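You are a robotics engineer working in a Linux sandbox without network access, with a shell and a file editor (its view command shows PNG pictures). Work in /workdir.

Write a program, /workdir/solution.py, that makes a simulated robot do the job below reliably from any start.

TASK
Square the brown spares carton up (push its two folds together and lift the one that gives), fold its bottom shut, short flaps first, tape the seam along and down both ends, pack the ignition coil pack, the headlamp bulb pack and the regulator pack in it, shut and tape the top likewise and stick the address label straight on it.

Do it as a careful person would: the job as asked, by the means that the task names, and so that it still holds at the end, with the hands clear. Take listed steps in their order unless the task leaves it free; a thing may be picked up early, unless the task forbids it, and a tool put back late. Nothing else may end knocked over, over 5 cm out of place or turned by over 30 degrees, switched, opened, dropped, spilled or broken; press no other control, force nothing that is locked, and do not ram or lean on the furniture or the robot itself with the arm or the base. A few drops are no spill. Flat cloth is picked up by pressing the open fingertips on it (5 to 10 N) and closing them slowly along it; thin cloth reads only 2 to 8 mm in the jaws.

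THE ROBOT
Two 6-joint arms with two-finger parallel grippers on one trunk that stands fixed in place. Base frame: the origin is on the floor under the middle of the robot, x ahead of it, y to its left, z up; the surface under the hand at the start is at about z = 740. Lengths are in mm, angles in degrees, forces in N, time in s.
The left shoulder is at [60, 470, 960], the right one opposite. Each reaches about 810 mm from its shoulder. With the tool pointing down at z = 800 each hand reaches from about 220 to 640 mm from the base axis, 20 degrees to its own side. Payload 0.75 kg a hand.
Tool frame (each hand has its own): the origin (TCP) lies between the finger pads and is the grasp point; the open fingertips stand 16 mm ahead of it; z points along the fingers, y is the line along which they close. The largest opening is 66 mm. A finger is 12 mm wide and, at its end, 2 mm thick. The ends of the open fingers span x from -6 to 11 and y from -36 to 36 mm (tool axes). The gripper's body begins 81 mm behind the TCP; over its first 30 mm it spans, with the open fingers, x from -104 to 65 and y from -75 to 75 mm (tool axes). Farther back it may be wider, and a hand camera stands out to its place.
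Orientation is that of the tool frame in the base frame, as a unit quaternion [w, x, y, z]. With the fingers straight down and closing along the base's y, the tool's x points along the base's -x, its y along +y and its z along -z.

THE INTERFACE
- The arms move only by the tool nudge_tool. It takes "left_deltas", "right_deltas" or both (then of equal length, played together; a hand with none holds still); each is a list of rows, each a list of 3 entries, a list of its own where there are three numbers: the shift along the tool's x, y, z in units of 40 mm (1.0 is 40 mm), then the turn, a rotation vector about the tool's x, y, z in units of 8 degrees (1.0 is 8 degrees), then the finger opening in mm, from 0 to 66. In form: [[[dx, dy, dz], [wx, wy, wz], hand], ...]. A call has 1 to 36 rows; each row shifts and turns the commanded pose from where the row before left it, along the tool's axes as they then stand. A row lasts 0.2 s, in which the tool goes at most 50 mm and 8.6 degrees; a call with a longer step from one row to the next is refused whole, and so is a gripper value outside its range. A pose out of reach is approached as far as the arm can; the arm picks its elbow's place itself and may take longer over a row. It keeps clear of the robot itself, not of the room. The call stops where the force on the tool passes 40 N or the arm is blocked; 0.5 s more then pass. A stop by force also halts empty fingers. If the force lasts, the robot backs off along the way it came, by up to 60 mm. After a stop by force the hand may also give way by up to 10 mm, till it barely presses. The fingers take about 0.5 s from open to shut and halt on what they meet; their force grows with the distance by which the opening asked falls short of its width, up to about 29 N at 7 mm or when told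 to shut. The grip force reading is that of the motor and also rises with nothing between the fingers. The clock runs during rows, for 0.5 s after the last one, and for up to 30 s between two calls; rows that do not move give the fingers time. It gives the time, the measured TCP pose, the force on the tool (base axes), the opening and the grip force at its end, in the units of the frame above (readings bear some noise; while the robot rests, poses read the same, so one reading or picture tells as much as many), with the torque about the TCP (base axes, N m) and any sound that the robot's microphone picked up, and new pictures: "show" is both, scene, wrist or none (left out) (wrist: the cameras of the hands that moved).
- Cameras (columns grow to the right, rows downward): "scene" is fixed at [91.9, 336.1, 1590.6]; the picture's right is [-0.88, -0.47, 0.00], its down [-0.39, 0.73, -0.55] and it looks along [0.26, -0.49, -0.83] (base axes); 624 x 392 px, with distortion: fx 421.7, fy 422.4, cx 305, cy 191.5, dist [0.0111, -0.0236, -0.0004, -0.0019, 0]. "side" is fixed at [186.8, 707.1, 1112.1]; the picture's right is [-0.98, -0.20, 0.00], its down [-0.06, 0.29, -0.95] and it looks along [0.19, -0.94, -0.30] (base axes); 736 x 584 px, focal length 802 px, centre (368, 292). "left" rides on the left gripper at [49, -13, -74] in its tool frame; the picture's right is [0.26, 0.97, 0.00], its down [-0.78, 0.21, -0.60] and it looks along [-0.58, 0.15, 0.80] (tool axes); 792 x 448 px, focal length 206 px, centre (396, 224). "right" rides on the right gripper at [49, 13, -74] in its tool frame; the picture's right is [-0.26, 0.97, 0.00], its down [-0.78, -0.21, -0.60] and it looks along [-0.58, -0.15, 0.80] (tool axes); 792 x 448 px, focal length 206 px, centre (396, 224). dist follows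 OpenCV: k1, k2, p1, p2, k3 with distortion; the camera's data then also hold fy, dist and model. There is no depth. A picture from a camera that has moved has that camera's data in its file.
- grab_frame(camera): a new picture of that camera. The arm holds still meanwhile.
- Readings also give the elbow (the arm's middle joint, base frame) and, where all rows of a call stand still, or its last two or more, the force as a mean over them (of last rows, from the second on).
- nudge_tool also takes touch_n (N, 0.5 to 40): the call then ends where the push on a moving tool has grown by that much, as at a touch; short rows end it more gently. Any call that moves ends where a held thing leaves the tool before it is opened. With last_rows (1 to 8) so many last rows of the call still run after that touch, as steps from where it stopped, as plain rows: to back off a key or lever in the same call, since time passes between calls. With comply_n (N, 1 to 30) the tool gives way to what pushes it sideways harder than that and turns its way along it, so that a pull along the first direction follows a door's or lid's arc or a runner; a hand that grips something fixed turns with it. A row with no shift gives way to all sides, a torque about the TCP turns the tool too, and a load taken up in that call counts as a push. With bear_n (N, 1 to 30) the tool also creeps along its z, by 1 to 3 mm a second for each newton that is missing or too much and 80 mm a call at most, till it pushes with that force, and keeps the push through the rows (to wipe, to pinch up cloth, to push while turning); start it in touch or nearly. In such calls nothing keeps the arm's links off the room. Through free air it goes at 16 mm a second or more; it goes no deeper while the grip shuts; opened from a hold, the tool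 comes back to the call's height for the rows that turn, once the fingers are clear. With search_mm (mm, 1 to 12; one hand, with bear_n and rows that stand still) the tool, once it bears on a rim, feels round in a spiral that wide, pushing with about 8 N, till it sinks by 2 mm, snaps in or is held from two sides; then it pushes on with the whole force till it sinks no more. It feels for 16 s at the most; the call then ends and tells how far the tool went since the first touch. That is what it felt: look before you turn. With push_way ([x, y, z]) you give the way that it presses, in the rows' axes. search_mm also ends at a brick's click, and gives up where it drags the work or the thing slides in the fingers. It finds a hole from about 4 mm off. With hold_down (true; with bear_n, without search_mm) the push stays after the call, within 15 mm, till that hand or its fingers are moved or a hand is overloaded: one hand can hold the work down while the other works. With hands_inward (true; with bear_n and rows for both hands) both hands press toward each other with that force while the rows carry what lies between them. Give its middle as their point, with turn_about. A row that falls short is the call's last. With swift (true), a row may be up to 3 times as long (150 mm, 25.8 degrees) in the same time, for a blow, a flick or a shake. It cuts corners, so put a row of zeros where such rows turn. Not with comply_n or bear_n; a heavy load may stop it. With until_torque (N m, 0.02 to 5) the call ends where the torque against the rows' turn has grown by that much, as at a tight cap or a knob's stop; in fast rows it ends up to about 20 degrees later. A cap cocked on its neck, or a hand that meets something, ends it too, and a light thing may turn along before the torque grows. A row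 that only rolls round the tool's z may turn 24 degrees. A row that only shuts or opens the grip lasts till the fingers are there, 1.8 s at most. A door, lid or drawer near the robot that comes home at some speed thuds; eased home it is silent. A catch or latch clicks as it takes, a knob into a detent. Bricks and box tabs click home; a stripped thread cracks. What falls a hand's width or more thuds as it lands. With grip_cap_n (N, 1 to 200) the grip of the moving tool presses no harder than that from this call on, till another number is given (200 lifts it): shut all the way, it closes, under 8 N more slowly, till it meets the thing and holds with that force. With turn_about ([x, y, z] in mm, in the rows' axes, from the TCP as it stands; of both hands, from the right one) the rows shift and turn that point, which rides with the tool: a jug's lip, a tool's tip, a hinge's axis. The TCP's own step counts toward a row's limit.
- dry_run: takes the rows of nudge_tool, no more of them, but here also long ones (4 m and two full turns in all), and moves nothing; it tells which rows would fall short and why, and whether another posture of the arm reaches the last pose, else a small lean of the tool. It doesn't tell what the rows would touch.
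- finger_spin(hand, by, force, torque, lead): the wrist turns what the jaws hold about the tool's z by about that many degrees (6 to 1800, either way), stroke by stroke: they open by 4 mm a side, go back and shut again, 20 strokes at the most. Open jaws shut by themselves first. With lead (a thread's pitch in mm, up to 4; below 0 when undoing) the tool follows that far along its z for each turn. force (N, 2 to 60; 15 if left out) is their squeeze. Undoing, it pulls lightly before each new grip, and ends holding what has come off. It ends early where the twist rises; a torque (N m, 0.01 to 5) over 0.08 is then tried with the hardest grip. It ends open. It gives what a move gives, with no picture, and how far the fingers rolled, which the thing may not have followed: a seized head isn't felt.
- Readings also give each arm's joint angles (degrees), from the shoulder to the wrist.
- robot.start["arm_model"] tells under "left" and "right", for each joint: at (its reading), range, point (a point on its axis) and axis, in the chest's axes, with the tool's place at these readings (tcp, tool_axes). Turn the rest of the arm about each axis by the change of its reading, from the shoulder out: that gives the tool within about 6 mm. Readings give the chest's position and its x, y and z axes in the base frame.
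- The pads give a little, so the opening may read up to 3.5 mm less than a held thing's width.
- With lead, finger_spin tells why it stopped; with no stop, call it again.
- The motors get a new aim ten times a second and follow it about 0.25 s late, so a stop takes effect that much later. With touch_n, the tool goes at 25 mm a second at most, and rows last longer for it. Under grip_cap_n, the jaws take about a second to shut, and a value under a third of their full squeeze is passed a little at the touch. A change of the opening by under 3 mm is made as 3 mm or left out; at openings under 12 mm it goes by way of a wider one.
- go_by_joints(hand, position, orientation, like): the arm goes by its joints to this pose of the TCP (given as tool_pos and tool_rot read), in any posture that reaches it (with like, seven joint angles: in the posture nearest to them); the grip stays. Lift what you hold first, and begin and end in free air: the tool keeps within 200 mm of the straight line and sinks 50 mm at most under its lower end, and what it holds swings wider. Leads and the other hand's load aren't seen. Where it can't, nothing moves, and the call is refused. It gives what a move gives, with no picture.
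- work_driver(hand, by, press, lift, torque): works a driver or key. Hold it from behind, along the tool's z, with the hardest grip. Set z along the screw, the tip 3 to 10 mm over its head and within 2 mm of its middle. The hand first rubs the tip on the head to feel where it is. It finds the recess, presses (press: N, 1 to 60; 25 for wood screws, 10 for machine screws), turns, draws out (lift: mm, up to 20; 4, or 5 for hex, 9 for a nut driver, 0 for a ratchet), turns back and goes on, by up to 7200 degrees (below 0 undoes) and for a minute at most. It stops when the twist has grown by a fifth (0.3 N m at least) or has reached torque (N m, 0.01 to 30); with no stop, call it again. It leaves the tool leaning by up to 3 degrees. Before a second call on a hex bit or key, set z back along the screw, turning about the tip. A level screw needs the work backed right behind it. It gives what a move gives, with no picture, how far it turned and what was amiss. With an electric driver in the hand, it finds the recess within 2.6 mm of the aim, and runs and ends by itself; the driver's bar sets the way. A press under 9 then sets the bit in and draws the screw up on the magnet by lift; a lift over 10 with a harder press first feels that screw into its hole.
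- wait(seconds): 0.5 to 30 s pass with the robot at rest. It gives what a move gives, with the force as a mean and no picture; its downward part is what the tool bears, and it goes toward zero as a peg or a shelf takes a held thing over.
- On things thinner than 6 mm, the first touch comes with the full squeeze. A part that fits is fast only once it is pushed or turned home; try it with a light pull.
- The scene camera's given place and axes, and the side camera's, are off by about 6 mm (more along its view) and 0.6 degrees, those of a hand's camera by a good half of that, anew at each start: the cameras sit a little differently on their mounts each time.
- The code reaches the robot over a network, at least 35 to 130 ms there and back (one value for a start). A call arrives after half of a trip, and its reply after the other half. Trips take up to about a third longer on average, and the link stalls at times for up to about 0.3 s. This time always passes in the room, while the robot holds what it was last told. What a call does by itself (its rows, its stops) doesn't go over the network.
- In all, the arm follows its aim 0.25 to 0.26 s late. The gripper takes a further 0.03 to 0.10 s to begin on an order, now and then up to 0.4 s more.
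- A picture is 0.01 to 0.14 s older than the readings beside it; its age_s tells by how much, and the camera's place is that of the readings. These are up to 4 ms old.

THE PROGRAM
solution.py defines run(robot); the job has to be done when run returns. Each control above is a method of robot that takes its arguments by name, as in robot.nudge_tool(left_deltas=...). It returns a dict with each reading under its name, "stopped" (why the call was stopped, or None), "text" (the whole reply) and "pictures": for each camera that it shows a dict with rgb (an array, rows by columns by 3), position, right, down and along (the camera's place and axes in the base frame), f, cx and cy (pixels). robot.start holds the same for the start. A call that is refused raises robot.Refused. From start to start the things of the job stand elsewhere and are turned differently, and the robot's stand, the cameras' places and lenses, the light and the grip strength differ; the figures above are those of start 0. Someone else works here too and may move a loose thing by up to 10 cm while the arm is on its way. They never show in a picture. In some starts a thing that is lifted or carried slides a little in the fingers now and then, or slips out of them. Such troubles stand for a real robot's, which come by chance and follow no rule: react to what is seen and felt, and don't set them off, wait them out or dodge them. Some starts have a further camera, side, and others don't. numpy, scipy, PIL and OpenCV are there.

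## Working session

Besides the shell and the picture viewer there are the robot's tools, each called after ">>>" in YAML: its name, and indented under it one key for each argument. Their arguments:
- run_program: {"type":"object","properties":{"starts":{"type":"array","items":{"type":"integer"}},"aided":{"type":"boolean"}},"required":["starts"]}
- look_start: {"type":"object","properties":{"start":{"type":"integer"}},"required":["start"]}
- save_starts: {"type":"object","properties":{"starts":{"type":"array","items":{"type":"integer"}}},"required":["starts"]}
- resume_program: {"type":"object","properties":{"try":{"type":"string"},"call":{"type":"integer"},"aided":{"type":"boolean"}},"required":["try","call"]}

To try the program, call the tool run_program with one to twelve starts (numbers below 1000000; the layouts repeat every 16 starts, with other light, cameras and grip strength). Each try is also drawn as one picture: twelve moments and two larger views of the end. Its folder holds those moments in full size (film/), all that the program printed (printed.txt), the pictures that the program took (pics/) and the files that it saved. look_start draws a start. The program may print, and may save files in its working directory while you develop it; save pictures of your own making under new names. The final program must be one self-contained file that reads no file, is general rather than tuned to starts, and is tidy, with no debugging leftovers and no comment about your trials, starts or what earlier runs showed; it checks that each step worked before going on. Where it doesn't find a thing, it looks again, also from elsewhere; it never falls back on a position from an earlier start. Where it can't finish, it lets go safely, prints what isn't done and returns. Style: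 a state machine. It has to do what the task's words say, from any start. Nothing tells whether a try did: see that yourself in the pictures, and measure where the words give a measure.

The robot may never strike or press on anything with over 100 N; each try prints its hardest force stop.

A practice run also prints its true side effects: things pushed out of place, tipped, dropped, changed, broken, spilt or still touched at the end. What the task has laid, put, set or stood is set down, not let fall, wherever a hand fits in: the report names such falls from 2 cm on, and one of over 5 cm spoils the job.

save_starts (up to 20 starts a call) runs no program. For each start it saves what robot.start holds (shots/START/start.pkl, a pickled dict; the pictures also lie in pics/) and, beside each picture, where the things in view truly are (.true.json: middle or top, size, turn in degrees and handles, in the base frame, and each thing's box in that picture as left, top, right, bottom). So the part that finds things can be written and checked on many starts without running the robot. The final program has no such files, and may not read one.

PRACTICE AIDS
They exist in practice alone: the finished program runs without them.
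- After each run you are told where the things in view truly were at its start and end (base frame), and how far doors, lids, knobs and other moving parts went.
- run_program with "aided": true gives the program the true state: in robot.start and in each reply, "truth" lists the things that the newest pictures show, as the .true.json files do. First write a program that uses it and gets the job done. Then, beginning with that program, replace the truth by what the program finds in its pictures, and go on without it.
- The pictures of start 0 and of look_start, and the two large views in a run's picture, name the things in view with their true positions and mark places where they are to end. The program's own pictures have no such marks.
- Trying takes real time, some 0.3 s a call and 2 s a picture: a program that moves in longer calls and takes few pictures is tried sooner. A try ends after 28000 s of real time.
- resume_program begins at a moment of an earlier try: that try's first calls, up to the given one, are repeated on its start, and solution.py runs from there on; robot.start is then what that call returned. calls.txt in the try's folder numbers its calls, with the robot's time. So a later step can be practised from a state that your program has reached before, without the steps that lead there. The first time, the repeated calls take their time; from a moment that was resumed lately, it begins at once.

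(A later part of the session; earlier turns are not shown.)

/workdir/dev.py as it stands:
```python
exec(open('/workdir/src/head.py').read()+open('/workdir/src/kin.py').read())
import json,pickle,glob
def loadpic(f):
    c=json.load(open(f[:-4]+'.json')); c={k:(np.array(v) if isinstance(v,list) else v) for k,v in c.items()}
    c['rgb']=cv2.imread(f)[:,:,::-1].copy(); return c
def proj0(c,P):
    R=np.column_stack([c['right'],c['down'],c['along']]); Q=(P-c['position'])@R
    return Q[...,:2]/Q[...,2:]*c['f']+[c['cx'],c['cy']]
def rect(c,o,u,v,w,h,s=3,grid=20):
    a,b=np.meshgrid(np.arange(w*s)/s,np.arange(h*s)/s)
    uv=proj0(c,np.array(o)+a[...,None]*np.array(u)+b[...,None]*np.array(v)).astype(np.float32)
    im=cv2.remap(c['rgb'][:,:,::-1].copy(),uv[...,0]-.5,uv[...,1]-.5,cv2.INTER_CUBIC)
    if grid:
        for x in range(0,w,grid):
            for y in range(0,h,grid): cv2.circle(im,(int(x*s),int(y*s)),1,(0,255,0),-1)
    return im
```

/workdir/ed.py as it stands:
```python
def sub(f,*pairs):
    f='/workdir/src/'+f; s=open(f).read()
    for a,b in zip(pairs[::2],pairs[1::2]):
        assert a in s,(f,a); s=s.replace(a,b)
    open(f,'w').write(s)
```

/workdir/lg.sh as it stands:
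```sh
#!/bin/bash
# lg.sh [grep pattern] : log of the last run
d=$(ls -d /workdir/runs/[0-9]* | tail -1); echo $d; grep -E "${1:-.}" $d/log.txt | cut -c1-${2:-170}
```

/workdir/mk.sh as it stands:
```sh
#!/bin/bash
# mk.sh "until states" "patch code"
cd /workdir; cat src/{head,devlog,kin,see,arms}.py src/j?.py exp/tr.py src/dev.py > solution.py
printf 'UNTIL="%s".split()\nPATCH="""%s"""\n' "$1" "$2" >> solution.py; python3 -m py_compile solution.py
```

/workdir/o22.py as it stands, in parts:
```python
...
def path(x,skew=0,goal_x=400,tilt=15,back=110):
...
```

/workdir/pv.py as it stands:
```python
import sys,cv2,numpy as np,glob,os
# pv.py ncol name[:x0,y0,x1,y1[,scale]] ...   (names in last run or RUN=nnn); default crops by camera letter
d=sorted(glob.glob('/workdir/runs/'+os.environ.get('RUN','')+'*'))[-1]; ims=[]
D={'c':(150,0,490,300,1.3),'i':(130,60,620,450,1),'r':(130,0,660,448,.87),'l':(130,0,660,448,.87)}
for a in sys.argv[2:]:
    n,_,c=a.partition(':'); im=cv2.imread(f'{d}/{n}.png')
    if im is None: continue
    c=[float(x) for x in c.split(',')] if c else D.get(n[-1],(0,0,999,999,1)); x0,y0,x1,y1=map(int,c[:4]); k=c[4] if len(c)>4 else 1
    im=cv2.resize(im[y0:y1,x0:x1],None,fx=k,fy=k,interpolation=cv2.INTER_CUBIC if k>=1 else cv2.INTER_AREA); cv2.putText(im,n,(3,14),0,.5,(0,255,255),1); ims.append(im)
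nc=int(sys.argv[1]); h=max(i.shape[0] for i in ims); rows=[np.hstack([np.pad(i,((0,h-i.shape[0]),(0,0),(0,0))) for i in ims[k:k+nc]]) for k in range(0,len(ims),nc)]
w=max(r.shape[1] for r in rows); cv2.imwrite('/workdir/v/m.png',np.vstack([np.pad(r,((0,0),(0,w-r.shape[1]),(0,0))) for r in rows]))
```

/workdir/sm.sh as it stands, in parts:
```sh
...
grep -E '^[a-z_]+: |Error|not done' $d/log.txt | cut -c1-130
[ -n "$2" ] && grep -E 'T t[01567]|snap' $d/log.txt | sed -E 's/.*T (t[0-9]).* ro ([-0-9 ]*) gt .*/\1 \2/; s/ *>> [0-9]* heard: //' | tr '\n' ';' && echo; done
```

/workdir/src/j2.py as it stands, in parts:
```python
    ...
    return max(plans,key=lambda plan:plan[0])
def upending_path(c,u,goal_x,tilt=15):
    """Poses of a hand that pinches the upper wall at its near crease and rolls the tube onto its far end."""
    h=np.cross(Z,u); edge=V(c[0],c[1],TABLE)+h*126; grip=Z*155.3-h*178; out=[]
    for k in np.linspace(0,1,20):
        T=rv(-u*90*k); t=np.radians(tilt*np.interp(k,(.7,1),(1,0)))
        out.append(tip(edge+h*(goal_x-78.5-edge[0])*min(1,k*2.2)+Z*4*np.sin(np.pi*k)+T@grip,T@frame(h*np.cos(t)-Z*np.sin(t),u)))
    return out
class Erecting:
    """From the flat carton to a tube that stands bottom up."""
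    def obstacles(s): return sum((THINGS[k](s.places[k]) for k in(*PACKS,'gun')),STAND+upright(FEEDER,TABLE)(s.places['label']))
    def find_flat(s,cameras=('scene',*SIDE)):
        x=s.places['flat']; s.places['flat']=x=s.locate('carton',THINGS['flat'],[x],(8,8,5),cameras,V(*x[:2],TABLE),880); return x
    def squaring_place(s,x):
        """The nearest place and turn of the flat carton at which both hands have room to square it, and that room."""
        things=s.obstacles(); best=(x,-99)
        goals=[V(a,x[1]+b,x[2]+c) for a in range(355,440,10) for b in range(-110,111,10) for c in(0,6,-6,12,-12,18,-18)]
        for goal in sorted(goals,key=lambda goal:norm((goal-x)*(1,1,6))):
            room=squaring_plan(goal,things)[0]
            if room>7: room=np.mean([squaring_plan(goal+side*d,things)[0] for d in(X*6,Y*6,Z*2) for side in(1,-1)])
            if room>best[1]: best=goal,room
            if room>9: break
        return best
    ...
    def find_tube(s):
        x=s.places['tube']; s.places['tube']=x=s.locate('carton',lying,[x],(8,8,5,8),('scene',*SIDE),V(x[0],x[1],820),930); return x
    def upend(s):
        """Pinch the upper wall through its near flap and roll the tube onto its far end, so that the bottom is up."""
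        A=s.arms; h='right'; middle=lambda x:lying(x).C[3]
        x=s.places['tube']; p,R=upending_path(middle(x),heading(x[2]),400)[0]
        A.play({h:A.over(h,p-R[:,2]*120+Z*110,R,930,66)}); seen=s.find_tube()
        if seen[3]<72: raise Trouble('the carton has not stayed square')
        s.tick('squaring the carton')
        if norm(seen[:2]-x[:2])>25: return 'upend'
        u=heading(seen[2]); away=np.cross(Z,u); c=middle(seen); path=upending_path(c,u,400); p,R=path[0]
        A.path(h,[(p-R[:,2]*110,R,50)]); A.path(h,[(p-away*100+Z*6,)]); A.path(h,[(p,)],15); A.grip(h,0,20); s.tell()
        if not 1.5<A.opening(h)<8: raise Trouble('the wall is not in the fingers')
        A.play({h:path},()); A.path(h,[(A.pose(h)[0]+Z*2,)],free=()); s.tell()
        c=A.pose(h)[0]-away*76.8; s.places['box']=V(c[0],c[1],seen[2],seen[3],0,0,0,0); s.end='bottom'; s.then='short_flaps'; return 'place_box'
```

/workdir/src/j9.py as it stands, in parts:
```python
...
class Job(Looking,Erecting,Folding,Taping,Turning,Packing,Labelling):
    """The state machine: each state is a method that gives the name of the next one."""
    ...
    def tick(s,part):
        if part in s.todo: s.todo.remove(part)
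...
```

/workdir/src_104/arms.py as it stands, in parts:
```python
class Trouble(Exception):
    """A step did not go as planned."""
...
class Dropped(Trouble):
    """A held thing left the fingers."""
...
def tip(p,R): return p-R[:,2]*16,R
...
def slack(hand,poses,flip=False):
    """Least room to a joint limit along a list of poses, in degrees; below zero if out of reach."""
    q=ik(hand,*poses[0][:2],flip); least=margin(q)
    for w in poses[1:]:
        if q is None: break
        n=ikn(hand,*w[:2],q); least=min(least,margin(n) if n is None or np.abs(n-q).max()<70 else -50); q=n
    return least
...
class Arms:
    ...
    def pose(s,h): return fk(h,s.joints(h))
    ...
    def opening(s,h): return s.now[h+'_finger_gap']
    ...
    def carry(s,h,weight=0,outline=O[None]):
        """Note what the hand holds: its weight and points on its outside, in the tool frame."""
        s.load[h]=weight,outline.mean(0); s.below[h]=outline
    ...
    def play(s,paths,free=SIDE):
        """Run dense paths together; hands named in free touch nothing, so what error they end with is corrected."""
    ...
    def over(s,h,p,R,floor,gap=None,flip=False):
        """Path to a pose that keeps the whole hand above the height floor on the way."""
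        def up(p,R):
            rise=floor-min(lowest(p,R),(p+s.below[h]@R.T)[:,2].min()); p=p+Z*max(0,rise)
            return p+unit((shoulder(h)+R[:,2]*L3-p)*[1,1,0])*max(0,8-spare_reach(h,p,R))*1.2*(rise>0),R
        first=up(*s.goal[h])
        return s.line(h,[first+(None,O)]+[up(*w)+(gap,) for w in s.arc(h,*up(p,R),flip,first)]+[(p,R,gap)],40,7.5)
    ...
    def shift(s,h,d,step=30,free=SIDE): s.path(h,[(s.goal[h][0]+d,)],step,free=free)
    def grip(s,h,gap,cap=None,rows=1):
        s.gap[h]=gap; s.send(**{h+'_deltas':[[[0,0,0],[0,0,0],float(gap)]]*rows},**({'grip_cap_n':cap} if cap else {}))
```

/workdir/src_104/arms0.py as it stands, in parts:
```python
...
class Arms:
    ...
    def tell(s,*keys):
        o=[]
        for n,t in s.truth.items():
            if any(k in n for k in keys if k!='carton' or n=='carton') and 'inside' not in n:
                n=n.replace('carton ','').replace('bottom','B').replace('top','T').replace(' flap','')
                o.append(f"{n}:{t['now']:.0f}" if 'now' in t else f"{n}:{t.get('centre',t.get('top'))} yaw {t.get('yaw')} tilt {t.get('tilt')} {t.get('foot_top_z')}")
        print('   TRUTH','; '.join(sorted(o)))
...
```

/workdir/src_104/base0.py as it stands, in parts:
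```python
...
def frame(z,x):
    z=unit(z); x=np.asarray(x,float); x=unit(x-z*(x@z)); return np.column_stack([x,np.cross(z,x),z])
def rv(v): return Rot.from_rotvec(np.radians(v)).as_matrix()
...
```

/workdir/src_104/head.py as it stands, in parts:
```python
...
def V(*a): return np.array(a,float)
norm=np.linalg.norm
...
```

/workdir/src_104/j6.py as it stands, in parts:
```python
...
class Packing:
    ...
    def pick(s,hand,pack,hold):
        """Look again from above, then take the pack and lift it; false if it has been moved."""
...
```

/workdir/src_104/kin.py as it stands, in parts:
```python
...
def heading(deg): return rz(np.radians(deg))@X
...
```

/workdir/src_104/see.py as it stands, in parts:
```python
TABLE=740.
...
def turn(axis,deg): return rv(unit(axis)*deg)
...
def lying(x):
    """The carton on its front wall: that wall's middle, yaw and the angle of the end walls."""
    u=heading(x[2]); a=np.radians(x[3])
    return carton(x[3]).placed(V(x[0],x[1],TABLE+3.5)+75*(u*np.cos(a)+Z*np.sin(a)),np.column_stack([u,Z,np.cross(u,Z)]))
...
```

```bash
cd /workdir && python3 - <<'E'
from ed import sub
s=open('src/j2.py').read(); a=s.index('def upending_path'); b=s.index('class Erecting')
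s=s[:a]+'''def upending_path(x,skew):
    """Poses of a hand that comes in, pinches the upper wall at its near crease and rolls the lying tube onto its far end."""
    u=heading(x[2]); away=np.cross(Z,u); edge=lying(x).C[3]*[1,1,0]+Z*TABLE+away*126; grip=Z*155.3-away*178; roll=[]
    for k in np.linspace(0,1,20):
        T=rv(-u*90*k); t=np.radians(np.interp(k,(.7,1),(15,0))); slide=away*(321.5-edge[0])*min(1,k*2.2)+Z*4*np.sin(np.pi*k)
        roll.append(tip(edge+slide+T@grip,T@turn(Z,skew)@frame(away*np.cos(t)-Z*np.sin(t),u)))
    p,R=roll[0]; return [(p-R[:,2]*120+Z*110,R),(p-R[:,2]*110,R),(p-turn(Z,skew)@away*100+Z*6,R)]+roll
def upending_plan(x):
    """That path, with the hand as nearly straight ahead of the tube as its joints allow."""
    return max((upending_path(x,skew) for skew in(0,-10,10,-20)),key=lambda path:min(8,slack('right',path)))
'''+s[b:]
a=s.index("        A=s.arms; h='right'; middle=lambda")
s=s[:a]+'''        A=s.arms; h='right'; x=s.places['tube']
        A.play({h:A.over(h,*upending_plan(x)[0],930,66)}); seen=s.find_tube()
        if seen[3]<72: raise Trouble('the carton has not stayed square')
        s.tick('squaring the carton')
        if norm(seen[:2]-x[:2])>25: return 'upend'
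        above,behind,level,*roll=upending_plan(seen)
        A.path(h,[above,behind+(50,)]); A.path(h,[level]); A.path(h,roll[:1],15); A.grip(h,0,20); s.tell('u0',('scene','side'))
        if not 1.5<A.opening(h)<8: raise Trouble('the wall is not in the fingers')
        A.play({h:roll},()); A.path(h,[(A.pose(h)[0]+Z*2,)],free=()); s.tell('u1',('scene','side'))
        p,R=A.pose(h); c=p+R[:,2]*16-heading(seen[2]+90)*76.8
        s.places['box']=V(c[0],c[1],seen[2],seen[3],0,0,0,0); s.end='bottom'; s.then='short_flaps'; return 'place_box'
'''
open('src/j2.py','w').write(s)
sub('j2.py',"for c in(0,6,-6,12,-12,18,-18)]","for c in(0,6,-6,12,-12,18,-18) if c<=0 or x[2]+c<-73]")
E
./mk.sh "crease_short" ""
```

```text
(no output)
```

>>> resume_program:
  try: "106_start13"
  call: 74
  aided: true

```text
start 13: the program ran to its end; ended at 200 s after 37 calls; force stops 0; side effects: none; picture: runs/107_start13/film.png
truly, at the start (base frame, mm): brown spares carton middle [468.0, -155.0, 742.0], turned -80.0 degrees; ignition coil pack middle [391.0, 176.0, 770.0], turned -100.0 degrees; brown spares carton inside top [424.0, -163.0, 818.0], turned -80.0 degrees; headlamp bulb pack middle [328.0, 78.0, 771.0], turned -100.0 degrees; regulator pack middle [417.0, 62.0, 767.0], turned -100.0 degrees; address label middle [569.0, 112.0, 815.0], turned -116.0 degrees; small goods board middle [380.0, 109.0, 744.0], turned -100.0 degrees; brown spares carton front bottom flap middle [380.0, -170.0, 742.0], turned to 0.0 degrees (shut 90.0, open 0.0); brown spares carton left bottom flap middle [378.0, -135.0, 748.0], turned to 0.0 degrees (shut 90.0, open 0.0); brown spares carton back bottom flap middle [406.0, -318.0, 751.0], turned to 0.0 degrees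 (shut 90.0, open 0.0); brown spares carton left wall middle [461.0, -120.0, 748.0], turned to 2.0 degrees (shut 90.0, open 0.0); label feeder middle [593.0, 100.0, 777.0], turned -116.0 degrees; brown spares carton back wall middle [494.0, -302.0, 751.0], turned to 178.0 degrees (shut 90.0, open 0.0); brown spares carton left top flap middle [545.0, -105.0, 748.0], turned to 0.0 degrees (shut 90.0, open 0.0); brown spares carton front top flap middle [555.0, -139.0, 742.0], turned to 0.0 degrees (shut 90.0, open 0.0); brown spares carton back top flap middle [581.0, -287.0, 751.0], turned to 0.0 degrees (shut 90.0, open 0.0)
truly, at the end (base frame, mm): brown spares carton middle [309.0, -241.0, 866.0], turned -44.0 degrees; ignition coil pack middle [391.0, 176.0, 770.0], turned -100.0 degrees; brown spares carton inside top [363.0, -186.0, 911.0], turned -44.0 degrees; headlamp bulb pack middle [328.0, 78.0, 771.0], turned -100.0 degrees; regulator pack middle [417.0, 62.0, 767.0], turned -100.0 degrees; address label middle [569.0, 112.0, 815.0], turned -116.0 degrees; brown spares carton left bottom flap middle [302.0, -128.0, 943.0], turned to 39.9 degrees (shut 90.0, open 0.0); brown spares carton right bottom flap middle [428.0, -248.0, 942.0], turned to 41.3 degrees (shut 90.0, open 0.0); brown spares carton back bottom flap middle [422.0, -136.0, 955.0], turned to -0.1 degrees (shut 90.0, open 0.0); brown spares carton left wall middle [286.0, -110.0, 866.0], turned to 87.3 degrees (shut 90.0, open 0.0); brown spares carton front bottom flap middle [310.0, -241.0, 955.0], turned to 0.3 degrees (shut 90.0, open 0.0); brown spares carton right wall middle [446.0, -266.0, 866.0], turned to 87.3 degrees (shut 90.0, open 0.0); brown spares carton back wall middle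 [422.0, -136.0, 866.0], turned to 92.7 degrees (shut 90.0, open 0.0); brown spares carton left top flap middle [286.0, -110.0, 782.0], turned to 0.0 degrees (shut 90.0, open 0.0); brown spares carton right top flap middle [445.0, -267.0, 782.0], turned to -0.0 degrees (shut 90.0, open 0.0); brown spares carton front top flap middle [309.0, -241.0, 778.0], turned to -0.8 degrees (shut 90.0, open 0.0)
truly, parts that move: brown spares carton front bottom flap turns from 90 (shut) to 0 (open) degrees: 0 at the start, 0 to 0.5 on the way, 0.3 at the end; brown spares carton left bottom flap turns from 90 (shut) to 0 (open) degrees: 0 at the start, 0 to 80 on the way, 39.9 at the end; brown spares carton back bottom flap turns from 90 (shut) to 0 (open) degrees: 0 at the start, -9.1 to 1.2 on the way, -0.1 at the end; brown spares carton left wall turns from 90 (shut) to 0 (open) degrees: 2 at the start, 2 to 135 on the way, 87.3 at the end; brown spares carton back wall turns from 90 (shut) to 0 (open) degrees: 178 at the start, 45 to 178 on the way, 92.7 at the end; brown spares carton left top flap turns from 90 (shut) to 0 (open) degrees: 0 at the start, 0 to 0 on the way, 0 at the end; brown spares carton front top flap turns from 90 (shut) to 0 (open) degrees: 0 at the start, -0.8 to 1.3 on the way, -0.8 at the end; brown spares carton back top flap turns from 90 (shut) to 0 (open) degrees: 0 at the start, 0 to 2.7 on the way, 2.7 at the end
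```

```bash
cd /workdir && ./lg.sh
```

```text
/workdir/runs/107_start13
resumed (np.float64(0.19999999999998863), '/workdir/runs/106_start13/job.pkl')
== upend call 74 t=152 real=0
   found 78 [418.6, -237.6, -58.6, 83.5] [0.9 1.1] 0.5
   T u0 c 428 -247 819 l -60/-0 hz -0.02 th 81 B 0/-9/0/0 T 1/0/0/0 | l e 0 2 4 f 1 -2 -3 g66 r e 2 -1 0 f -8 -3 2 g4
   T u1 c 417 -255 867 l -59/0 hz -1.00 th 79 B 0/0/0/0 T -/1/0/0 | l e 0 2 5 f 1 -3 -3 g66 r e 0 -1 -2 f 1 1 2 g3
== place_box call 86 t=172 real=21
== short_flaps call 91 t=178 real=27
   found 95 [362.7, -182.1, -44.9, 79.9, 0.9, -0.7, 6.8, 4.8] [0.8 0.9] 0.56
   T  c 363 -181 866 l -45/0 hz -1.00 th 81 B 0/0/0/0 T 1/-/0/0 | l e -2 2 0 f 0 -1 -2 g66 r e 0 -2 -3 f 0 0 0 g66
   T s4 c 358 -189 866 l -42/0 hz -1.00 th 84 B 0/0/13/13 T 1/-/0/0 | l e -9 -3 -2 f 4 -3 0 g66 r e 6 -7 -2 f -3 3 -2 g66
   T s6 c 359 -191 866 l -41/0 hz -1.00 th 85 B 0/0/24/24 T 1/-/0/0 | l e -12 -4 -3 f 5 -5 -2 g66 r e 7 -9 -1 f -3 5 -4 g66
   T s9 c 361 -194 866 l -40/-0 hz -1.00 th 86 B 0/0/38/43 T 1/-/0/0 | l e -14 -5 3 f 7 -8 -4 g66 r e 9 -11 2 f -4 6 -7 g66
   T sh c 365 -195 866 l -40/0 hz -1.00 th 87 B 0/0/80/84 T -/3/0/0 | l e -9 -7 8 f 3 -2 -8 g66 r e 6 -7 0 f -2 3 -6 g66
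== crease_short call 111 t=200 real=55
== end call 111 t=200 real=55
```

```bash
cd /workdir; grep -n "^==\|STOP\|^[a-z_]*: " runs/102_start14/log.txt | tail -12 | cut -c1-150
```

```text
69:== tape call 177 t=237 real=304
79:== tape_on call 191 t=253 real=334
92:== cut call 214 t=284 real=391
97:== put_gun call 222 t=293 real=405
104:== swing call 240 t=319 real=441
108:== flip call 253 t=338 real=462
114:== shift_box call 270 t=366 real=500
118:== place_box call 279 t=377 real=512
119:== pack call 283 t=383 real=521
124:  STOP 296 stopped in row 6 (left hand): the held thing left the tool; the commanded pose is now the measured one
125:pack: stopped in row 6 (left hand): the held thing left the tool; the commanded pose is now the measured one
127:== end call 300 t=400 real=540
```

```bash
cd /workdir && cat > exp/x.py <<'E'
_po=Job.pass_on
def po(s,hand,pack,hold,goal):
    Job.pass_on=_po; A=s.arms
    s.pick(hand,pack,hold); A.shift(hand,V(-5,-68,0)); A.carry(hand); A.grip(hand,66,200,3); raise Dropped('test')
Job.pass_on=po
E
./mk.sh "spread" "$(cat exp/x.py)"
```

```text
(no output)
```

>>> resume_program:
  try: "102_start14"
  call: 283
  aided: true

```text
start 14: the program ran to its end; ended at 695 s after 255 calls; force stops 0; side effects: none; picture: runs/108_start14/film.png
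truly, at the start (base frame, mm): brown spares carton middle [458.0, -138.0, 742.0], turned -85.0 degrees; ignition coil pack middle [382.0, 248.0, 770.0], turned -90.0 degrees; brown spares carton inside top [414.0, -142.0, 818.0], turned -85.0 degrees; headlamp bulb pack middle [337.0, 140.0, 771.0], turned -90.0 degrees; regulator pack middle [427.0, 140.0, 767.0], turned -90.0 degrees; address label middle [571.0, 178.0, 815.0], turned -110.0 degrees; brown spares carton left bottom flap middle [370.0, -110.0, 748.0], turned to 0.0 degrees (shut 90.0, open 0.0); brown spares carton front bottom flap middle [370.0, -146.0, 742.0], turned to 0.0 degrees (shut 90.0, open 0.0); brown spares carton left wall middle [455.0, -103.0, 748.0], turned to 2.0 degrees (shut 90.0, open 0.0); small goods board middle [382.0, 180.0, 744.0], turned -90.0 degrees; brown spares carton back bottom flap middle [383.0, -295.0, 751.0], turned to 0.0 degrees (shut 90.0, open 0.0); brown spares carton left top flap middle [540.0, -95.0, 748.0], turned to 0.0 degrees (shut 90.0, open 0.0); brown spares carton back wall middle [472.0, -287.0, 751.0], turned to 178.0 degrees (shut 90.0, open 0.0); brown spares carton front top flap middle [547.0, -130.0, 742.0], turned to 0.0 degrees (shut 90.0, open 0.0); brown spares carton back top flap middle [560.0, -279.0, 751.0], turned to 0.0 degrees (shut 90.0, open 0.0); label feeder middle [596.0, 169.0, 777.0], turned -110.0 degrees
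truly, at the end (base frame, mm): brown spares carton middle [327.0, -237.0, 792.0], turned 134.0 degrees; ignition coil pack middle [367.0, -151.0, 768.0], turned 134.0 degrees; headlamp bulb pack middle [416.0, -181.0, 769.0], turned -135.0 degrees; regulator pack middle [391.0, -164.0, 808.0], turned 45.0 degrees; address label middle [571.0, 178.0, 815.0], turned -110.0 degrees; brown spares carton back top flap middle [432.0, -126.0, 881.0], turned to 0.9 degrees (shut 90.0, open 0.0); brown spares carton front top flap middle [327.0, -237.0, 881.0], turned to -0.1 degrees (shut 90.0, open 0.0); brown spares carton right top flap middle [302.0, -101.0, 877.0], turned to -0.0 degrees (shut 90.0, open 0.0); brown spares carton left top flap middle [458.0, -262.0, 877.0], turned to 0.0 degrees (shut 90.0, open 0.0); brown spares carton back wall middle [433.0, -126.0, 792.0], turned to 92.6 degrees (shut 90.0, open 0.0); brown spares carton right wall middle [302.0, -101.0, 792.0], turned to 87.4 degrees (shut 90.0, open 0.0); brown spares carton left wall middle [458.0, -262.0, 792.0], turned to 87.4 degrees (shut 90.0, open 0.0); brown spares carton back bottom flap middle [405.0, -152.0, 742.0], turned to 90.3 degrees (shut 90.0, open 0.0); brown spares carton front bottom flap middle [355.0, -211.0, 742.0], turned to 90.3 degrees (shut 90.0, open 0.0); brown spares carton right bottom flap middle [330.0, -127.0, 746.0], turned to 90.0 degrees (shut 90.0, open 0.0); brown spares carton left bottom flap middle [430.0, -235.0, 746.0], turned to 90.0 degrees (shut 90.0, open 0.0)
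truly, parts that move: brown spares carton left bottom flap turns from 90 (shut) to 0 (open) degrees: 0 at the start, 0 to 172 on the way, 90 at the end; brown spares carton front bottom flap turns from 90 (shut) to 0 (open) degrees: 0 at the start, 0 to 90.4 on the way, 90.3 at the end; brown spares carton left wall turns from 90 (shut) to 0 (open) degrees: 2 at the start, 2 to 135 on the way, 87.4 at the end; brown spares carton back bottom flap turns from 90 (shut) to 0 (open) degrees: 0 at the start, -9.1 to 90.4 on the way, 90.3 at the end; brown spares carton left top flap turns from 90 (shut) to 0 (open) degrees: 0 at the start, 0 to 0 on the way, 0 at the end; brown spares carton back wall turns from 90 (shut) to 0 (open) degrees: 178 at the start, 45 to 178 on the way, 92.6 at the end; brown spares carton front top flap turns from 90 (shut) to 0 (open) degrees: 0 at the start, -0.5 to 2.9 on the way, -0.1 at the end; brown spares carton back top flap turns from 90 (shut) to 0 (open) degrees: 0 at the start, -0.2 to 2.5 on the way, 0.9 at the end
```

```bash
cd /workdir && ./lg.sh "^==|^[a-z_]+: |tumbled|relay|found|held|STOP|inside|Error" 130
```

```text
/workdir/runs/108_start14
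== pack call 283 t=383 real=0
relay left 14 380 250 180 770 0 0 [15.  0. 20.] 330 30 0 761 0 0
   found 286 [379.7, 248.4, 180.1] [1.  1.1] 0.82
  STOP 296 stopped in row 3 (left hand): the held thing left the tool; the commanded pose is now the measured one
pack: what was held has left the fingers
== recover call 296 t=400 real=20
== find_pack call 304 t=406 real=23
   inside 0.0
tumbled 368 201 5 772 -3 9 > 367 204 5 772 -1 -2 [125.  45.  42.] 0.66 ['334 142 -90', '425 139 -88']
== pack call 313 t=429 real=40
relay left 10 367 204 185 770 0 0 [15.  0. 20.] 350 30 -20 761 0 0
   found 318 [368.0, 202.9, 184.6] [1.  1.1] 0.75
  STOP 328 stopped in row 12 (left hand): the held thing left the tool; the commanded pose is now the measured one
pack: what was held has left the fingers
== recover call 328 t=452 real=63
== find_pack call 336 t=458 real=67
   inside 0.0
tumbled 373 165 48 813 5 6 > 373 164 53 812 4 1 [125.  42.  45.] 0.6 ['334 142 -90', '423 139 -90']
== pack call 345 t=479 real=83
relay left 14 373 164 53 812 4 1 [15.  0. 20.] 330 30 0 762 0 0
   found 349 [371.9, 156.6, 52.7, 818.2, 7.1, 3.9] [1.4 1.6] 0.71
   held 360 [13.1 -2.3 17.5] 0.53
== pack call 365 t=503 real=107
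   found 368 [339.2, 28.4, 0.3] [1.7 1.1] 0.6
pack: the pack is not in the fingers
== recover call 375 t=517 real=122
== find_pack call 383 t=522 real=127
   inside 0.0
tumbled 411 13 -7 762 0 0 > 409 12 -6 761 -1 -3 [125.  45.  42.] 0.61 ['337 143 -114', '426 140 -90']
== pack call 392 t=540 real=140
relay left 12 409 12 -6 761 0 0 [ 45. -18.  14.] 470 -10 260 761 0 0
   found 396 [408.6, 13.4, -7.1] [1.  1.1] 0.83
   held 407 [ 45.5 -17.   15.2] 0.76
== pack call 412 t=565 real=167
   found 415 [473.6, -12.3, 439.8] [1.1 1.4] 0.98
== stow call 424 t=577 real=178
   held 426 [19.3 15.1 15.1] 0.81
   found 429 [383.3, -180.9, -46.1, 92.7, -0.8, 4.6, -2.5, -4.3] [1.2 1.4] 0.43
   inside 0.125
== pack call 443 t=597 real=205
relay left 15 337 143 66 772 0 0 [25.  0. 20.] 330 50 0 762 0 0
   found 449 [324.3, 122.7, 93.0] [1.1 1.3] 0.81
== pack call 447 t=605 real=214
   found 454 [329.0, 123.4, 93.5] [1.1 1.1] 0.82
== stow call 463 t=618 real=225
   held 465 [19.2 -3.5 19. ] 0.6
   found 468 [382.1, -179.8, -46.6, 93.4, -1.2, 4.7, -1.8, -5.2] [1.2 1.5] 0.47
   inside 0.085
== pack call 482 t=638 real=251
relay left 13 426 140 -90 767 0 0 [15.  0. 20.] 330 50 0 758 0 0
   found 488 [424.9, 139.9, -90.0] [1.1 1.1] 0.89
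   held 499 [15.5 -1.4 21.9] 0.82
== pack call 504 t=663 real=277
   found 507 [337.1, 51.0, -0.4] [1.1 1.1] 0.91
== stow call 516 t=677 real=288
   held 518 [18.8 -1.  15.2] 0.77
   found 521 [380.1, -180.1, -46.3, 92.5, -0.4, 3.8, -1.8, -6.9] [1.1 1.3] 0.46
   inside 0.111
== pack call 535 t=695 real=313
== spread call 535 t=695 real=313
== end call 538 t=695 real=313
```

```bash
cd /workdir && awk '/== pack call 365/{f=1} /== find_pack call 383/{f=0} f' runs/108_start14/log.txt | cut -c1-170; cat runs/108_start14/calls.txt | sed -n 75,100p | cut -c1-150; python3 pv.py 3 tr2c:130,100,400,340,1.8 tr3c:130,100,400,340,1.8 tr3r
```

```text
== pack call 365 t=503 real=107
   found 368 [339.2, 28.4, 0.3] [1.7 1.1] 0.6
   T k0 c 381 -182 792 l 134/0 hz 1.00 th 87 B -/90/-/92 T 0/1/0/0 | l e 0 -1 -1 f -3 3 3 g52 r e -2 0 -4 f 0 0 0 g58
   T  c 381 -182 792 l 134/0 hz 1.00 th 87 B -/90/-/92 T 0/1/0/0 | l e 0 -1 -2 f -3 3 4 g52 r e 9 2 14 f -3 -1 -1 g0
pack: the pack is not in the fingers
   T tr3 c 381 -182 792 l 134/0 hz 1.00 th 87 B -/90/-/92 T 0/1/0/0 | l e 0 -1 -2 f -3 3 4 g52 r e 9 2 14 f -3 -1 -1 g0
== recover call 375 t=517 real=122
75 137.6 s grab_frame
76 137.7 s grab_frame
77 138.7 s nudge_tool
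78 138.7 s grab_frame
79 138.8 s grab_frame
80 140.1 s nudge_tool
81 140.2 s grab_frame
82 140.2 s grab_frame
83 141.8 s nudge_tool
84 141.9 s grab_frame
85 141.9 s grab_frame
86 145.1 s nudge_tool
87 148.9 s nudge_tool
88 148.9 s grab_frame
89 148.9 s grab_frame
90 149.0 s grab_frame
91 151.6 s grab_frame
92 152.6 s nudge_tool
93 153.5 s nudge_tool
94 156.5 s nudge_tool
95 156.5 s grab_frame
96 157.9 s nudge_tool
97 157.9 s grab_frame
98 160.5 s nudge_tool
99 161.4 s nudge_tool
100 161.5 s grab_frame
```

View /workdir/v/m.png

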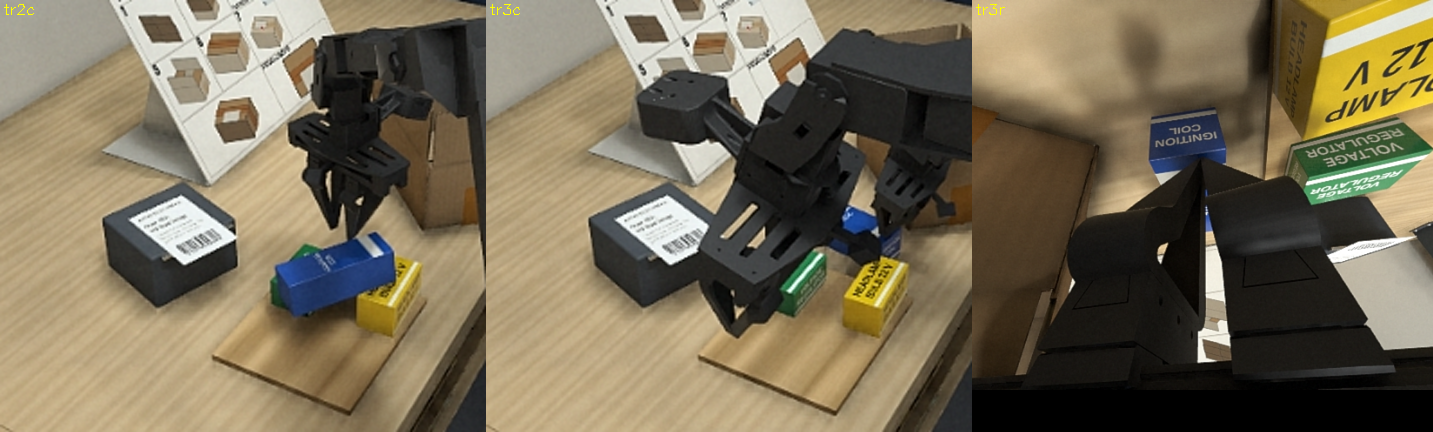

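```bash
cd /workdir; for d in runs/101_*; do echo "${d##*/} $(awk '/^== tape_on/{f=1;n++} /^== cut/{f=0} f&&/snap/{printf "snap%d ",n} /^== (swing|take_label)/{printf "%s@%s ",$2,$4}' $d/log.txt)"; done
```

```text
101_start0 swing@225 take_label@570 
101_start2 
101_start3 swing@268 
101_start4 swing@233 
101_start5 swing@232 
101_start6 snap1 swing@224 
101_start7 snap1 swing@232 take_label@615 
101_start8 swing@225 
```

```bash
cd /workdir && ./mk.sh "flip" "JOB.state='check_tape'; JOB.strip_laid=True"
```

```text
(no output)
```

>>> resume_program:
  try: "101_start6"
  call: 224
  aided: true

```text
start 6: the program ran to its end; ended at 492 s after 127 calls; force stops 0; side effects: none; picture: runs/109_start6/film.png
truly, at the start (base frame, mm): brown spares carton middle [407.0, -105.0, 742.0], turned -111.0 degrees; ignition coil pack middle [332.0, 248.0, 770.0], turned -90.0 degrees; brown spares carton inside top [365.0, -89.0, 818.0], turned -111.0 degrees; headlamp bulb pack middle [287.0, 140.0, 771.0], turned -90.0 degrees; regulator pack middle [377.0, 140.0, 767.0], turned -90.0 degrees; address label middle [493.0, 209.0, 815.0], turned -74.0 degrees; brown spares carton front bottom flap middle [324.0, -73.0, 742.0], turned to 0.0 degrees (shut 90.0, open 0.0); brown spares carton left bottom flap middle [340.0, -42.0, 748.0], turned to 0.0 degrees (shut 90.0, open 0.0); brown spares carton left wall middle [420.0, -72.0, 748.0], turned to 2.0 degrees (shut 90.0, open 0.0); brown spares carton back bottom flap middle [271.0, -214.0, 751.0], turned to 0.0 degrees (shut 90.0, open 0.0); brown spares carton back wall middle [354.0, -245.0, 751.0], turned to 178.0 degrees (shut 90.0, open 0.0); brown spares carton left top flap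 middle [499.0, -102.0, 748.0], turned to 0.0 degrees (shut 90.0, open 0.0); brown spares carton front top flap middle [490.0, -136.0, 742.0], turned to 0.0 degrees (shut 90.0, open 0.0); small goods board middle [332.0, 180.0, 744.0], turned -90.0 degrees; brown spares carton back top flap middle [437.0, -276.0, 751.0], turned to 0.0 degrees (shut 90.0, open 0.0); label feeder middle [518.0, 216.0, 777.0], turned -74.0 degrees
truly, at the end (base frame, mm): brown spares carton middle [373.0, -253.0, 866.0], turned -8.0 degrees; ignition coil pack middle [332.0, 248.0, 770.0], turned -90.0 degrees; brown spares carton inside top [383.0, -177.0, 911.0], turned -8.0 degrees; headlamp bulb pack middle [287.0, 140.0, 771.0], turned -90.0 degrees; regulator pack middle [377.0, 140.0, 767.0], turned -90.0 degrees; address label middle [493.0, 209.0, 815.0], turned -74.0 degrees; brown spares carton left bottom flap middle [313.0, -168.0, 905.0], turned to 103.2 degrees (shut 90.0, open 0.0); brown spares carton right bottom flap middle [461.0, -186.0, 905.0], turned to 102.8 degrees (shut 90.0, open 0.0); brown spares carton front bottom flap middle [378.0, -215.0, 917.0], turned to 90.6 degrees (shut 90.0, open 0.0); brown spares carton back bottom flap middle [395.0, -139.0, 917.0], turned to 90.6 degrees (shut 90.0, open 0.0); brown spares carton left wall middle [276.0, -161.0, 866.0], turned to 87.4 degrees (shut 90.0, open 0.0); brown spares carton right wall middle [497.0, -193.0, 866.0], turned to 87.4 degrees (shut 90.0, open 0.0); brown spares carton back wall middle [401.0, -101.0, 866.0], turned to 92.6 degrees (shut 90.0, open 0.0); brown spares carton left top flap middle [276.0, -161.0, 782.0], turned to 0.0 degrees (shut 90.0, open 0.0); brown spares carton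 right top flap middle [497.0, -193.0, 782.0], turned to -0.0 degrees (shut 90.0, open 0.0); brown spares carton back top flap middle [401.0, -102.0, 778.0], turned to 1.3 degrees (shut 90.0, open 0.0)
truly, parts that move: brown spares carton front bottom flap turns from 90 (shut) to 0 (open) degrees: 0 at the start, -1.2 to 90.7 on the way, 90.6 at the end; brown spares carton left bottom flap turns from 90 (shut) to 0 (open) degrees: 0 at the start, 0 to 172 on the way, 103.2 at the end; brown spares carton left wall turns from 90 (shut) to 0 (open) degrees: 2 at the start, 2 to 135 on the way, 87.4 at the end; brown spares carton back bottom flap turns from 90 (shut) to 0 (open) degrees: 0 at the start, -8.4 to 90.7 on the way, 90.6 at the end; brown spares carton back wall turns from 90 (shut) to 0 (open) degrees: 178 at the start, 45 to 178 on the way, 92.6 at the end; brown spares carton left top flap turns from 90 (shut) to 0 (open) degrees: 0 at the start, 0 to 0 on the way, 0 at the end; brown spares carton front top flap turns from 90 (shut) to 0 (open) degrees: 0 at the start, -3.7 to 2.4 on the way, -3.7 at the end; brown spares carton back top flap turns from 90 (shut) to 0 (open) degrees: 0 at the start, -1.2 to 1.5 on the way, 1.3 at the end
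```

```bash
cd /workdir && ./lg.sh "^==|^[a-z_]+: |cover|heard|STOP|Error" 130
```

```text
/workdir/runs/109_start6
== check_tape call 224 t=328 real=0
cover | 9 9 9 9 9 9 9 9 9 9 9 9 9 9 9 9 9 9 9 9 9 | 2 1 1 1 | 3 4 5 7
== take_gun call 226 t=339 real=12
== aim_gun call 250 t=363 real=33
== hold_flaps call 254 t=371 real=51
== tape call 264 t=380 real=58
   >> 270 heard: rip
   >> 273 heard: rip
   >> 275 heard: rip
   >> 278 heard: rip, rip, rip
== tape_on call 278 t=396 real=82
   >> 287 heard: rip, rip, rip
== cut call 301 t=428 real=130
   >> 307 heard: snap
== put_gun call 309 t=438 real=142
== check_tape call 327 t=464 real=171
cover | 9 9 9 9 9 9 9 9 9 9 9 9 9 9 9 9 9 9 9 9 9 | 1 1 1 1 | 3 5 5 6
== swing call 331 t=474 real=182
== flip call 351 t=492 real=200
== end call 351 t=492 real=200
```

```bash
cd /workdir && ./lg.sh "T t[0-9]|heard" 150; python3 pv.py 3 cbl:250,0,550,260,1.6 t6i:250,100,620,400,1.3 t7i:250,100,620,400,1.3
```

```text
/workdir/runs/109_start6
   >> 270 heard: rip
   T t0 c 350 -168 866 l -45/-0 hz -1.00 th 87 ro 125 4 -43 gt 0 1 6 B 91/91/103/103 T 2/-1/0/- | l e -4 3 0 f 4 -6 -21 g35 r e 1 -3 -3 f -7 7 3 g23
   >> 273 heard: rip
   >> 275 heard: rip
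   T t1 c 350 -168 866 l -44/-0 hz -1.00 th 87 ro 102 2 20 gt 0 0 0 B 91/91/103/103 T 2/-1/0/- | l e -4 3 0 f 3 -6 -22 g35 r e 1 -4 1 f -1 2 -9 g22
   >> 278 heard: rip, rip, rip
   T t2 c 350 -168 866 l -44/-0 hz -1.00 th 87 ro -18 2 19 gt 0 0 4 B 91/91/104/103 T 2/-1/0/- | l e -4 3 0 f 3 -6 -22 g34 r e 2 -5 0 f -2 4 -10 g22
   T t3 c 350 -168 866 l -45/-0 hz -1.00 th 87 ro -19 0 19 gt 0 0 3 B 91/91/104/103 T -/-1/0/- | l e -3 -2 -2 f 0 2 -17 g0 r e 2 -4 0 f -1 4 -10 g22
   >> 287 heard: rip, rip, rip
   T t4 c 351 -167 866 l -45/-0 hz -1.00 th 87 ro -158 1 -2 gt 0 0 0 B 91/91/104/- T 2/0/0/- | l e -4 -2 -2 f 1 1 -17 g0 r e 0 -1 -7 f -1 0 0 g22
   T t5 c 351 -167 866 l -45/-0 hz -1.00 th 87 ro -144 2 -10 gt 0 1 0 B 91/91/103/- T 2/0/0/- | l e -4 -2 -2 f 1 1 -17 g0 r e 2 -2 -13 f -2 1 2 g22
   T t6 c 351 -167 866 l -45/-0 hz -1.00 th 87 ro -134 3 -10 gt 0 1 -3 B 91/91/103/- T 2/0/0/- | l e -5 -2 -2 f 1 1 -17 g0 r e 3 -3 -11 f 1 -1 1 g23
   T t7 c 351 -167 866 l -45/-0 hz -1.00 th 87 ro -135 4 -41 gt 0 2 -4 B 91/91/103/- T 2/0/0/- | l e -5 -2 -2 f 1 1 -17 g0 r e 4 -6 -7 f 1 0 -1 g23
   >> 307 heard: snap
```

View /workdir/v/m.png

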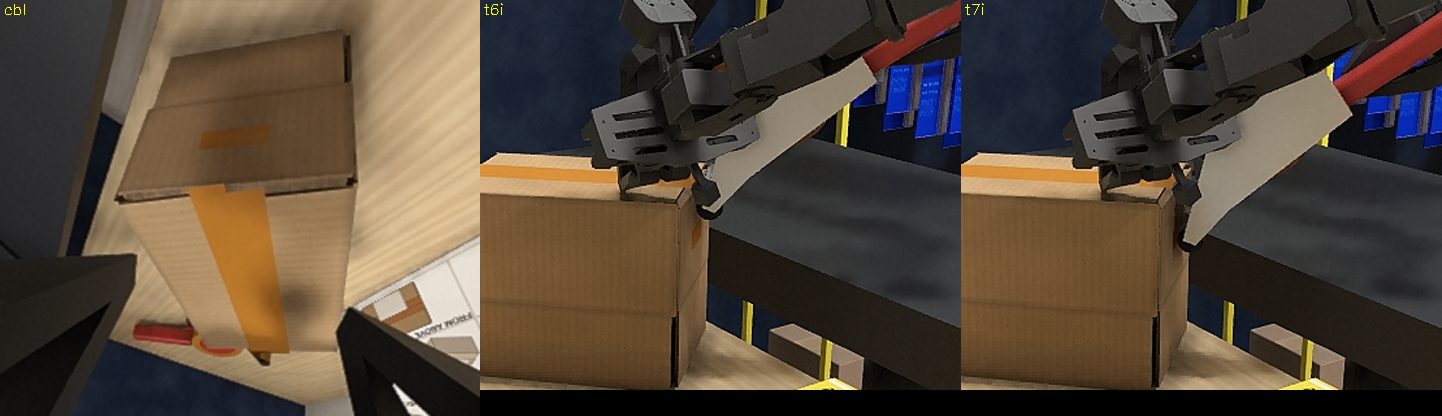

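```bash
cd /workdir && for s in 12 14 20 21 23 24 26; do awk '/^== tape_on/{f=1} /^== cut/{f=0; print ""} f&&/T t[4-7]/{match($0,/ro .* B/); a=substr($0,RSTART+3,RLENGTH-5); match($0,/r e .* g/); printf "%s [%s] ", a, substr($0,RSTART+4,RLENGTH-6)} f&&/heard/{printf "<%s> ",$4}' runs/104_start$s/log.txt | sed -E 's/gt -?[0-9]+ -?[0-9]+ /g/g; s/<rip,> //g'; done; grep held runs/109_start6/log.txt
```

```text
-148 2 6 g0 [0 -1 -4 f 0 2 -2] -141 1 -16 g0 [0 -1 -10 f -1 1 0] <rip> -135 1 -19 g-4 [-3 -1 -8 f 4 -2 0] <rip> -134 2 -37 g-4 [-2 -3 -2 f 4 -1 -4] 
-144 0 9 g1 [0 -3 -3 f 0 2 -3] -136 1 -17 g0 [1 -3 -8 f 0 3 -2] <rip> -132 1 -17 g-4 [-5 -2 -4 f 5 -1 -3] <rip> -132 2 -35 g-4 [-3 -3 -1 f 5 0 -6] 
<rip> -145 -2 0 g0 [0 -1 -3 f 0 1 -3] -140 2 -17 g1 [0 0 -8 f 0 0 -1] <rip> -135 2 -18 g-3 [-5 0 -6 f 5 -2 -2] -134 4 -33 g-2 [-4 -3 0 f 6 0 -5] 
-147 0 7 g1 [-1 -2 -4 f 1 2 -3] -137 0 -19 g1 [1 -2 -11 f 0 2 -1] <rip> -133 0 -20 g-3 [-4 -2 -7 f 5 -2 -2] <rip> -132 -1 -37 g-3 [-3 -4 -3 f 5 0 -5] 
-151 11 9 g0 [1 -1 -4 f -1 1 -2] -141 8 -16 g0 [2 -1 -11 f -1 1 0] <rip> -133 8 -16 g-3 [-2 0 -9 f 3 -3 0] -133 6 -32 g-3 [-1 -2 -3 f 4 -1 -3] 
-151 10 13 g-1 [0 -2 -2 f 0 1 -3] -142 6 -14 g0 [1 -1 -11 f 0 2 -1] <rip> -134 6 -14 g-3 [-2 0 -8 f 3 -3 -1] <rip> -133 6 -27 g-3 [-1 -3 0 f 4 -2 -5] 
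-148 6 9 g0 [1 -2 -2 f 0 2 -4] -141 4 -20 g0 [0 0 -8 f 0 2 -1] <rip> -134 3 -20 g-3 [-3 0 -6 f 5 -1 -2] -133 3 -34 g-4 [-2 -3 0 f 5 0 -6] 
-144 3 7 g0 [-1 -4 -4 f 0 2 -2] -139 0 -19 g0 [-1 -2 -10 f 0 2 -1] <rip> -134 2 -20 g-3 [-6 -2 -8 f 5 -3 -1] -133 1 -34 g-3 [-5 -3 -2 f 5 -1 -5] 
-148 -6 -3 g0 [-1 -1 -3 f 0 1 -3] -141 1 -21 g0 [0 -1 -10 f 0 1 -1] <rip> -135 0 -21 g-3 [-4 -2 -6 f 5 -2 -2] -135 3 -40 g-4 [-1 -3 -2 f 4 -1 -5] 
-148 0 4 g0 [1 -3 -3 f 0 2 -4] -138 -3 -26 g-1 [-1 -3 -9 f 0 2 -2] <rip> -133 -2 -27 g-6 [-3 -2 -4 f 5 -1 -4] <rip> -133 -2 -45 g-6 [-2 -5 -1 f 4 -1 -5] 
-147 4 8 g0 [1 1 -3 f 0 1 -4] -140 3 -17 g0 [-1 1 -9 f 0 1 -2] <rip> -134 3 -16 g-3 [-6 2 -6 f 6 -2 -2] -135 2 -35 g-4 [-4 -1 -1 f 6 0 -5] 
-148 1 8 g0 [1 -2 -3 f 0 2 -3] -140 1 -18 g-1 [1 -3 -9 f -1 1 -1] <rip> -133 1 -17 g-4 [-2 -2 -7 f 4 -3 -1] -132 1 -33 g-4 [-1 -3 -1 f 4 -1 -5] 
-150 1 3 g0 [-2 -1 -4 f 1 2 -3] -142 0 -19 g0 [-1 -2 -9 f 0 3 -1] <rip> -133 0 -19 g-4 [-3 -3 -6 f 5 -1 -3] <rip> -135 1 -41 g-5 [-1 -4 -2 f 4 -1 -4] 
-141 -1 5 g0 [1 -3 -3 f -1 2 -3] -134 -2 -17 g0 [3 -4 -8 f -1 4 -1] <rip> -132 1 -18 g-4 [-3 -3 -3 f 5 -1 -4] <rip> -133 2 -41 g-5 [-2 -5 -1 f 5 0 -5] 
   held 253 [60.7  0.3  0.2  3.5  0.3  5.2] 0.62
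   held 258 [62.6  0.1  0.3 -2.7  0.3  9.8] 0.68
   held 290 [61.6 -0.2 -1.2 -6.5  0.1 11.1] 0.68
   held 315 [64.7 -0.1  0.1 -5.8  0.3 10.6] 0.67
```

```bash
cd /workdir && for s in 12 14 20 21 23 24 26; do awk '/^== tape call/{f=1} /^== tape_on/{f=0; print ""} f&&/T t[0-2]/{match($0,/ro .* B/); a=substr($0,RSTART+3,RLENGTH-5); match($0,/r e .* g/); b=substr($0,RSTART+4,RLENGTH-6); sub(/.* f /,"",b); printf "%s [%s] ", a, b} f&&/heard/{sub(/.*heard: /,""); printf "<%s> ",$0}' runs/104_start$s/log.txt | sed -E 's/gt -?[0-9]+ -?[0-9]+ /g/g; s/rip, /r/g; s/rip/r/g'; done
```

```text
<r> 124 0 -39 g6 [-4 8 0] <r> <r> 106 1 19 g1 [1 3 -9] <rrr> -20 5 20 g1 [-1 4 -12] 
<r> 124 1 -37 g5 [-5 9 0] <r> <r> 108 0 19 g1 [2 3 -10] <rrrr> -22 0 19 g1 [2 6 -15] 
<r> 123 2 -38 g5 [-5 8 -1] <r> <r> 119 -3 14 g2 [-2 4 -6] <rr> -7 1 19 g6 [0 4 -11] 
<r> 125 0 -38 g5 [-6 8 1] <r> <r> 108 -2 19 g1 [0 2 -9] <rrrr> -20 1 19 g2 [0 4 -13] 
<r> 126 3 -39 g6 [-4 8 -1] <r> <r> 106 3 19 g1 [-1 2 -9] <rrr> -20 7 20 g1 [-2 3 -11] 
<r> 124 2 -38 g6 [-5 8 0] <r> <r> 106 1 19 g1 [1 2 -9] <rrrr> -23 3 19 g1 [-1 3 -11] 
<r> 125 3 -40 g6 [-5 7 0] <r> <r> 113 1 18 g1 [1 4 -9] <rrr> -21 6 20 g2 [0 5 -12] 
<r> 125 5 -37 g5 [-4 8 0] <r> <r> 117 -1 15 g1 [-2 4 -7] <rrr> -6 4 19 g6 [0 4 -12] 
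<r> 123 -2 -39 g5 [-4 8 -1] <r> <r> 107 2 20 g0 [0 2 -10] <rrr> -24 3 20 g1 [1 5 -14] 
<r> 126 -3 -39 g6 [-4 9 -1] <r> <r> 107 -3 19 g0 [1 3 -10] <rrrr> -23 -1 19 g1 [0 4 -14] 
<r> 126 4 -42 g5 [-5 8 1] <r> <r> 119 -2 12 g0 [-1 5 -7] <rr> -7 5 19 g4 [0 5 -12] 
<r> 125 5 -40 g5 [-5 8 0] <r> <r> 108 4 20 g0 [1 3 -11] <rrrr> -21 4 19 g0 [-1 4 -13] 
<r> 125 1 -41 g6 [-4 8 0] <r> <r> 107 4 19 g1 [-1 2 -9] <rrr> -18 3 20 g2 [-1 5 -13] 
<r> 126 1 -41 g6 [-3 9 0] <r> <r> 114 -1 18 g2 [1 4 -9] <rrr> -5 1 19 g6 [-2 4 -13] 
```

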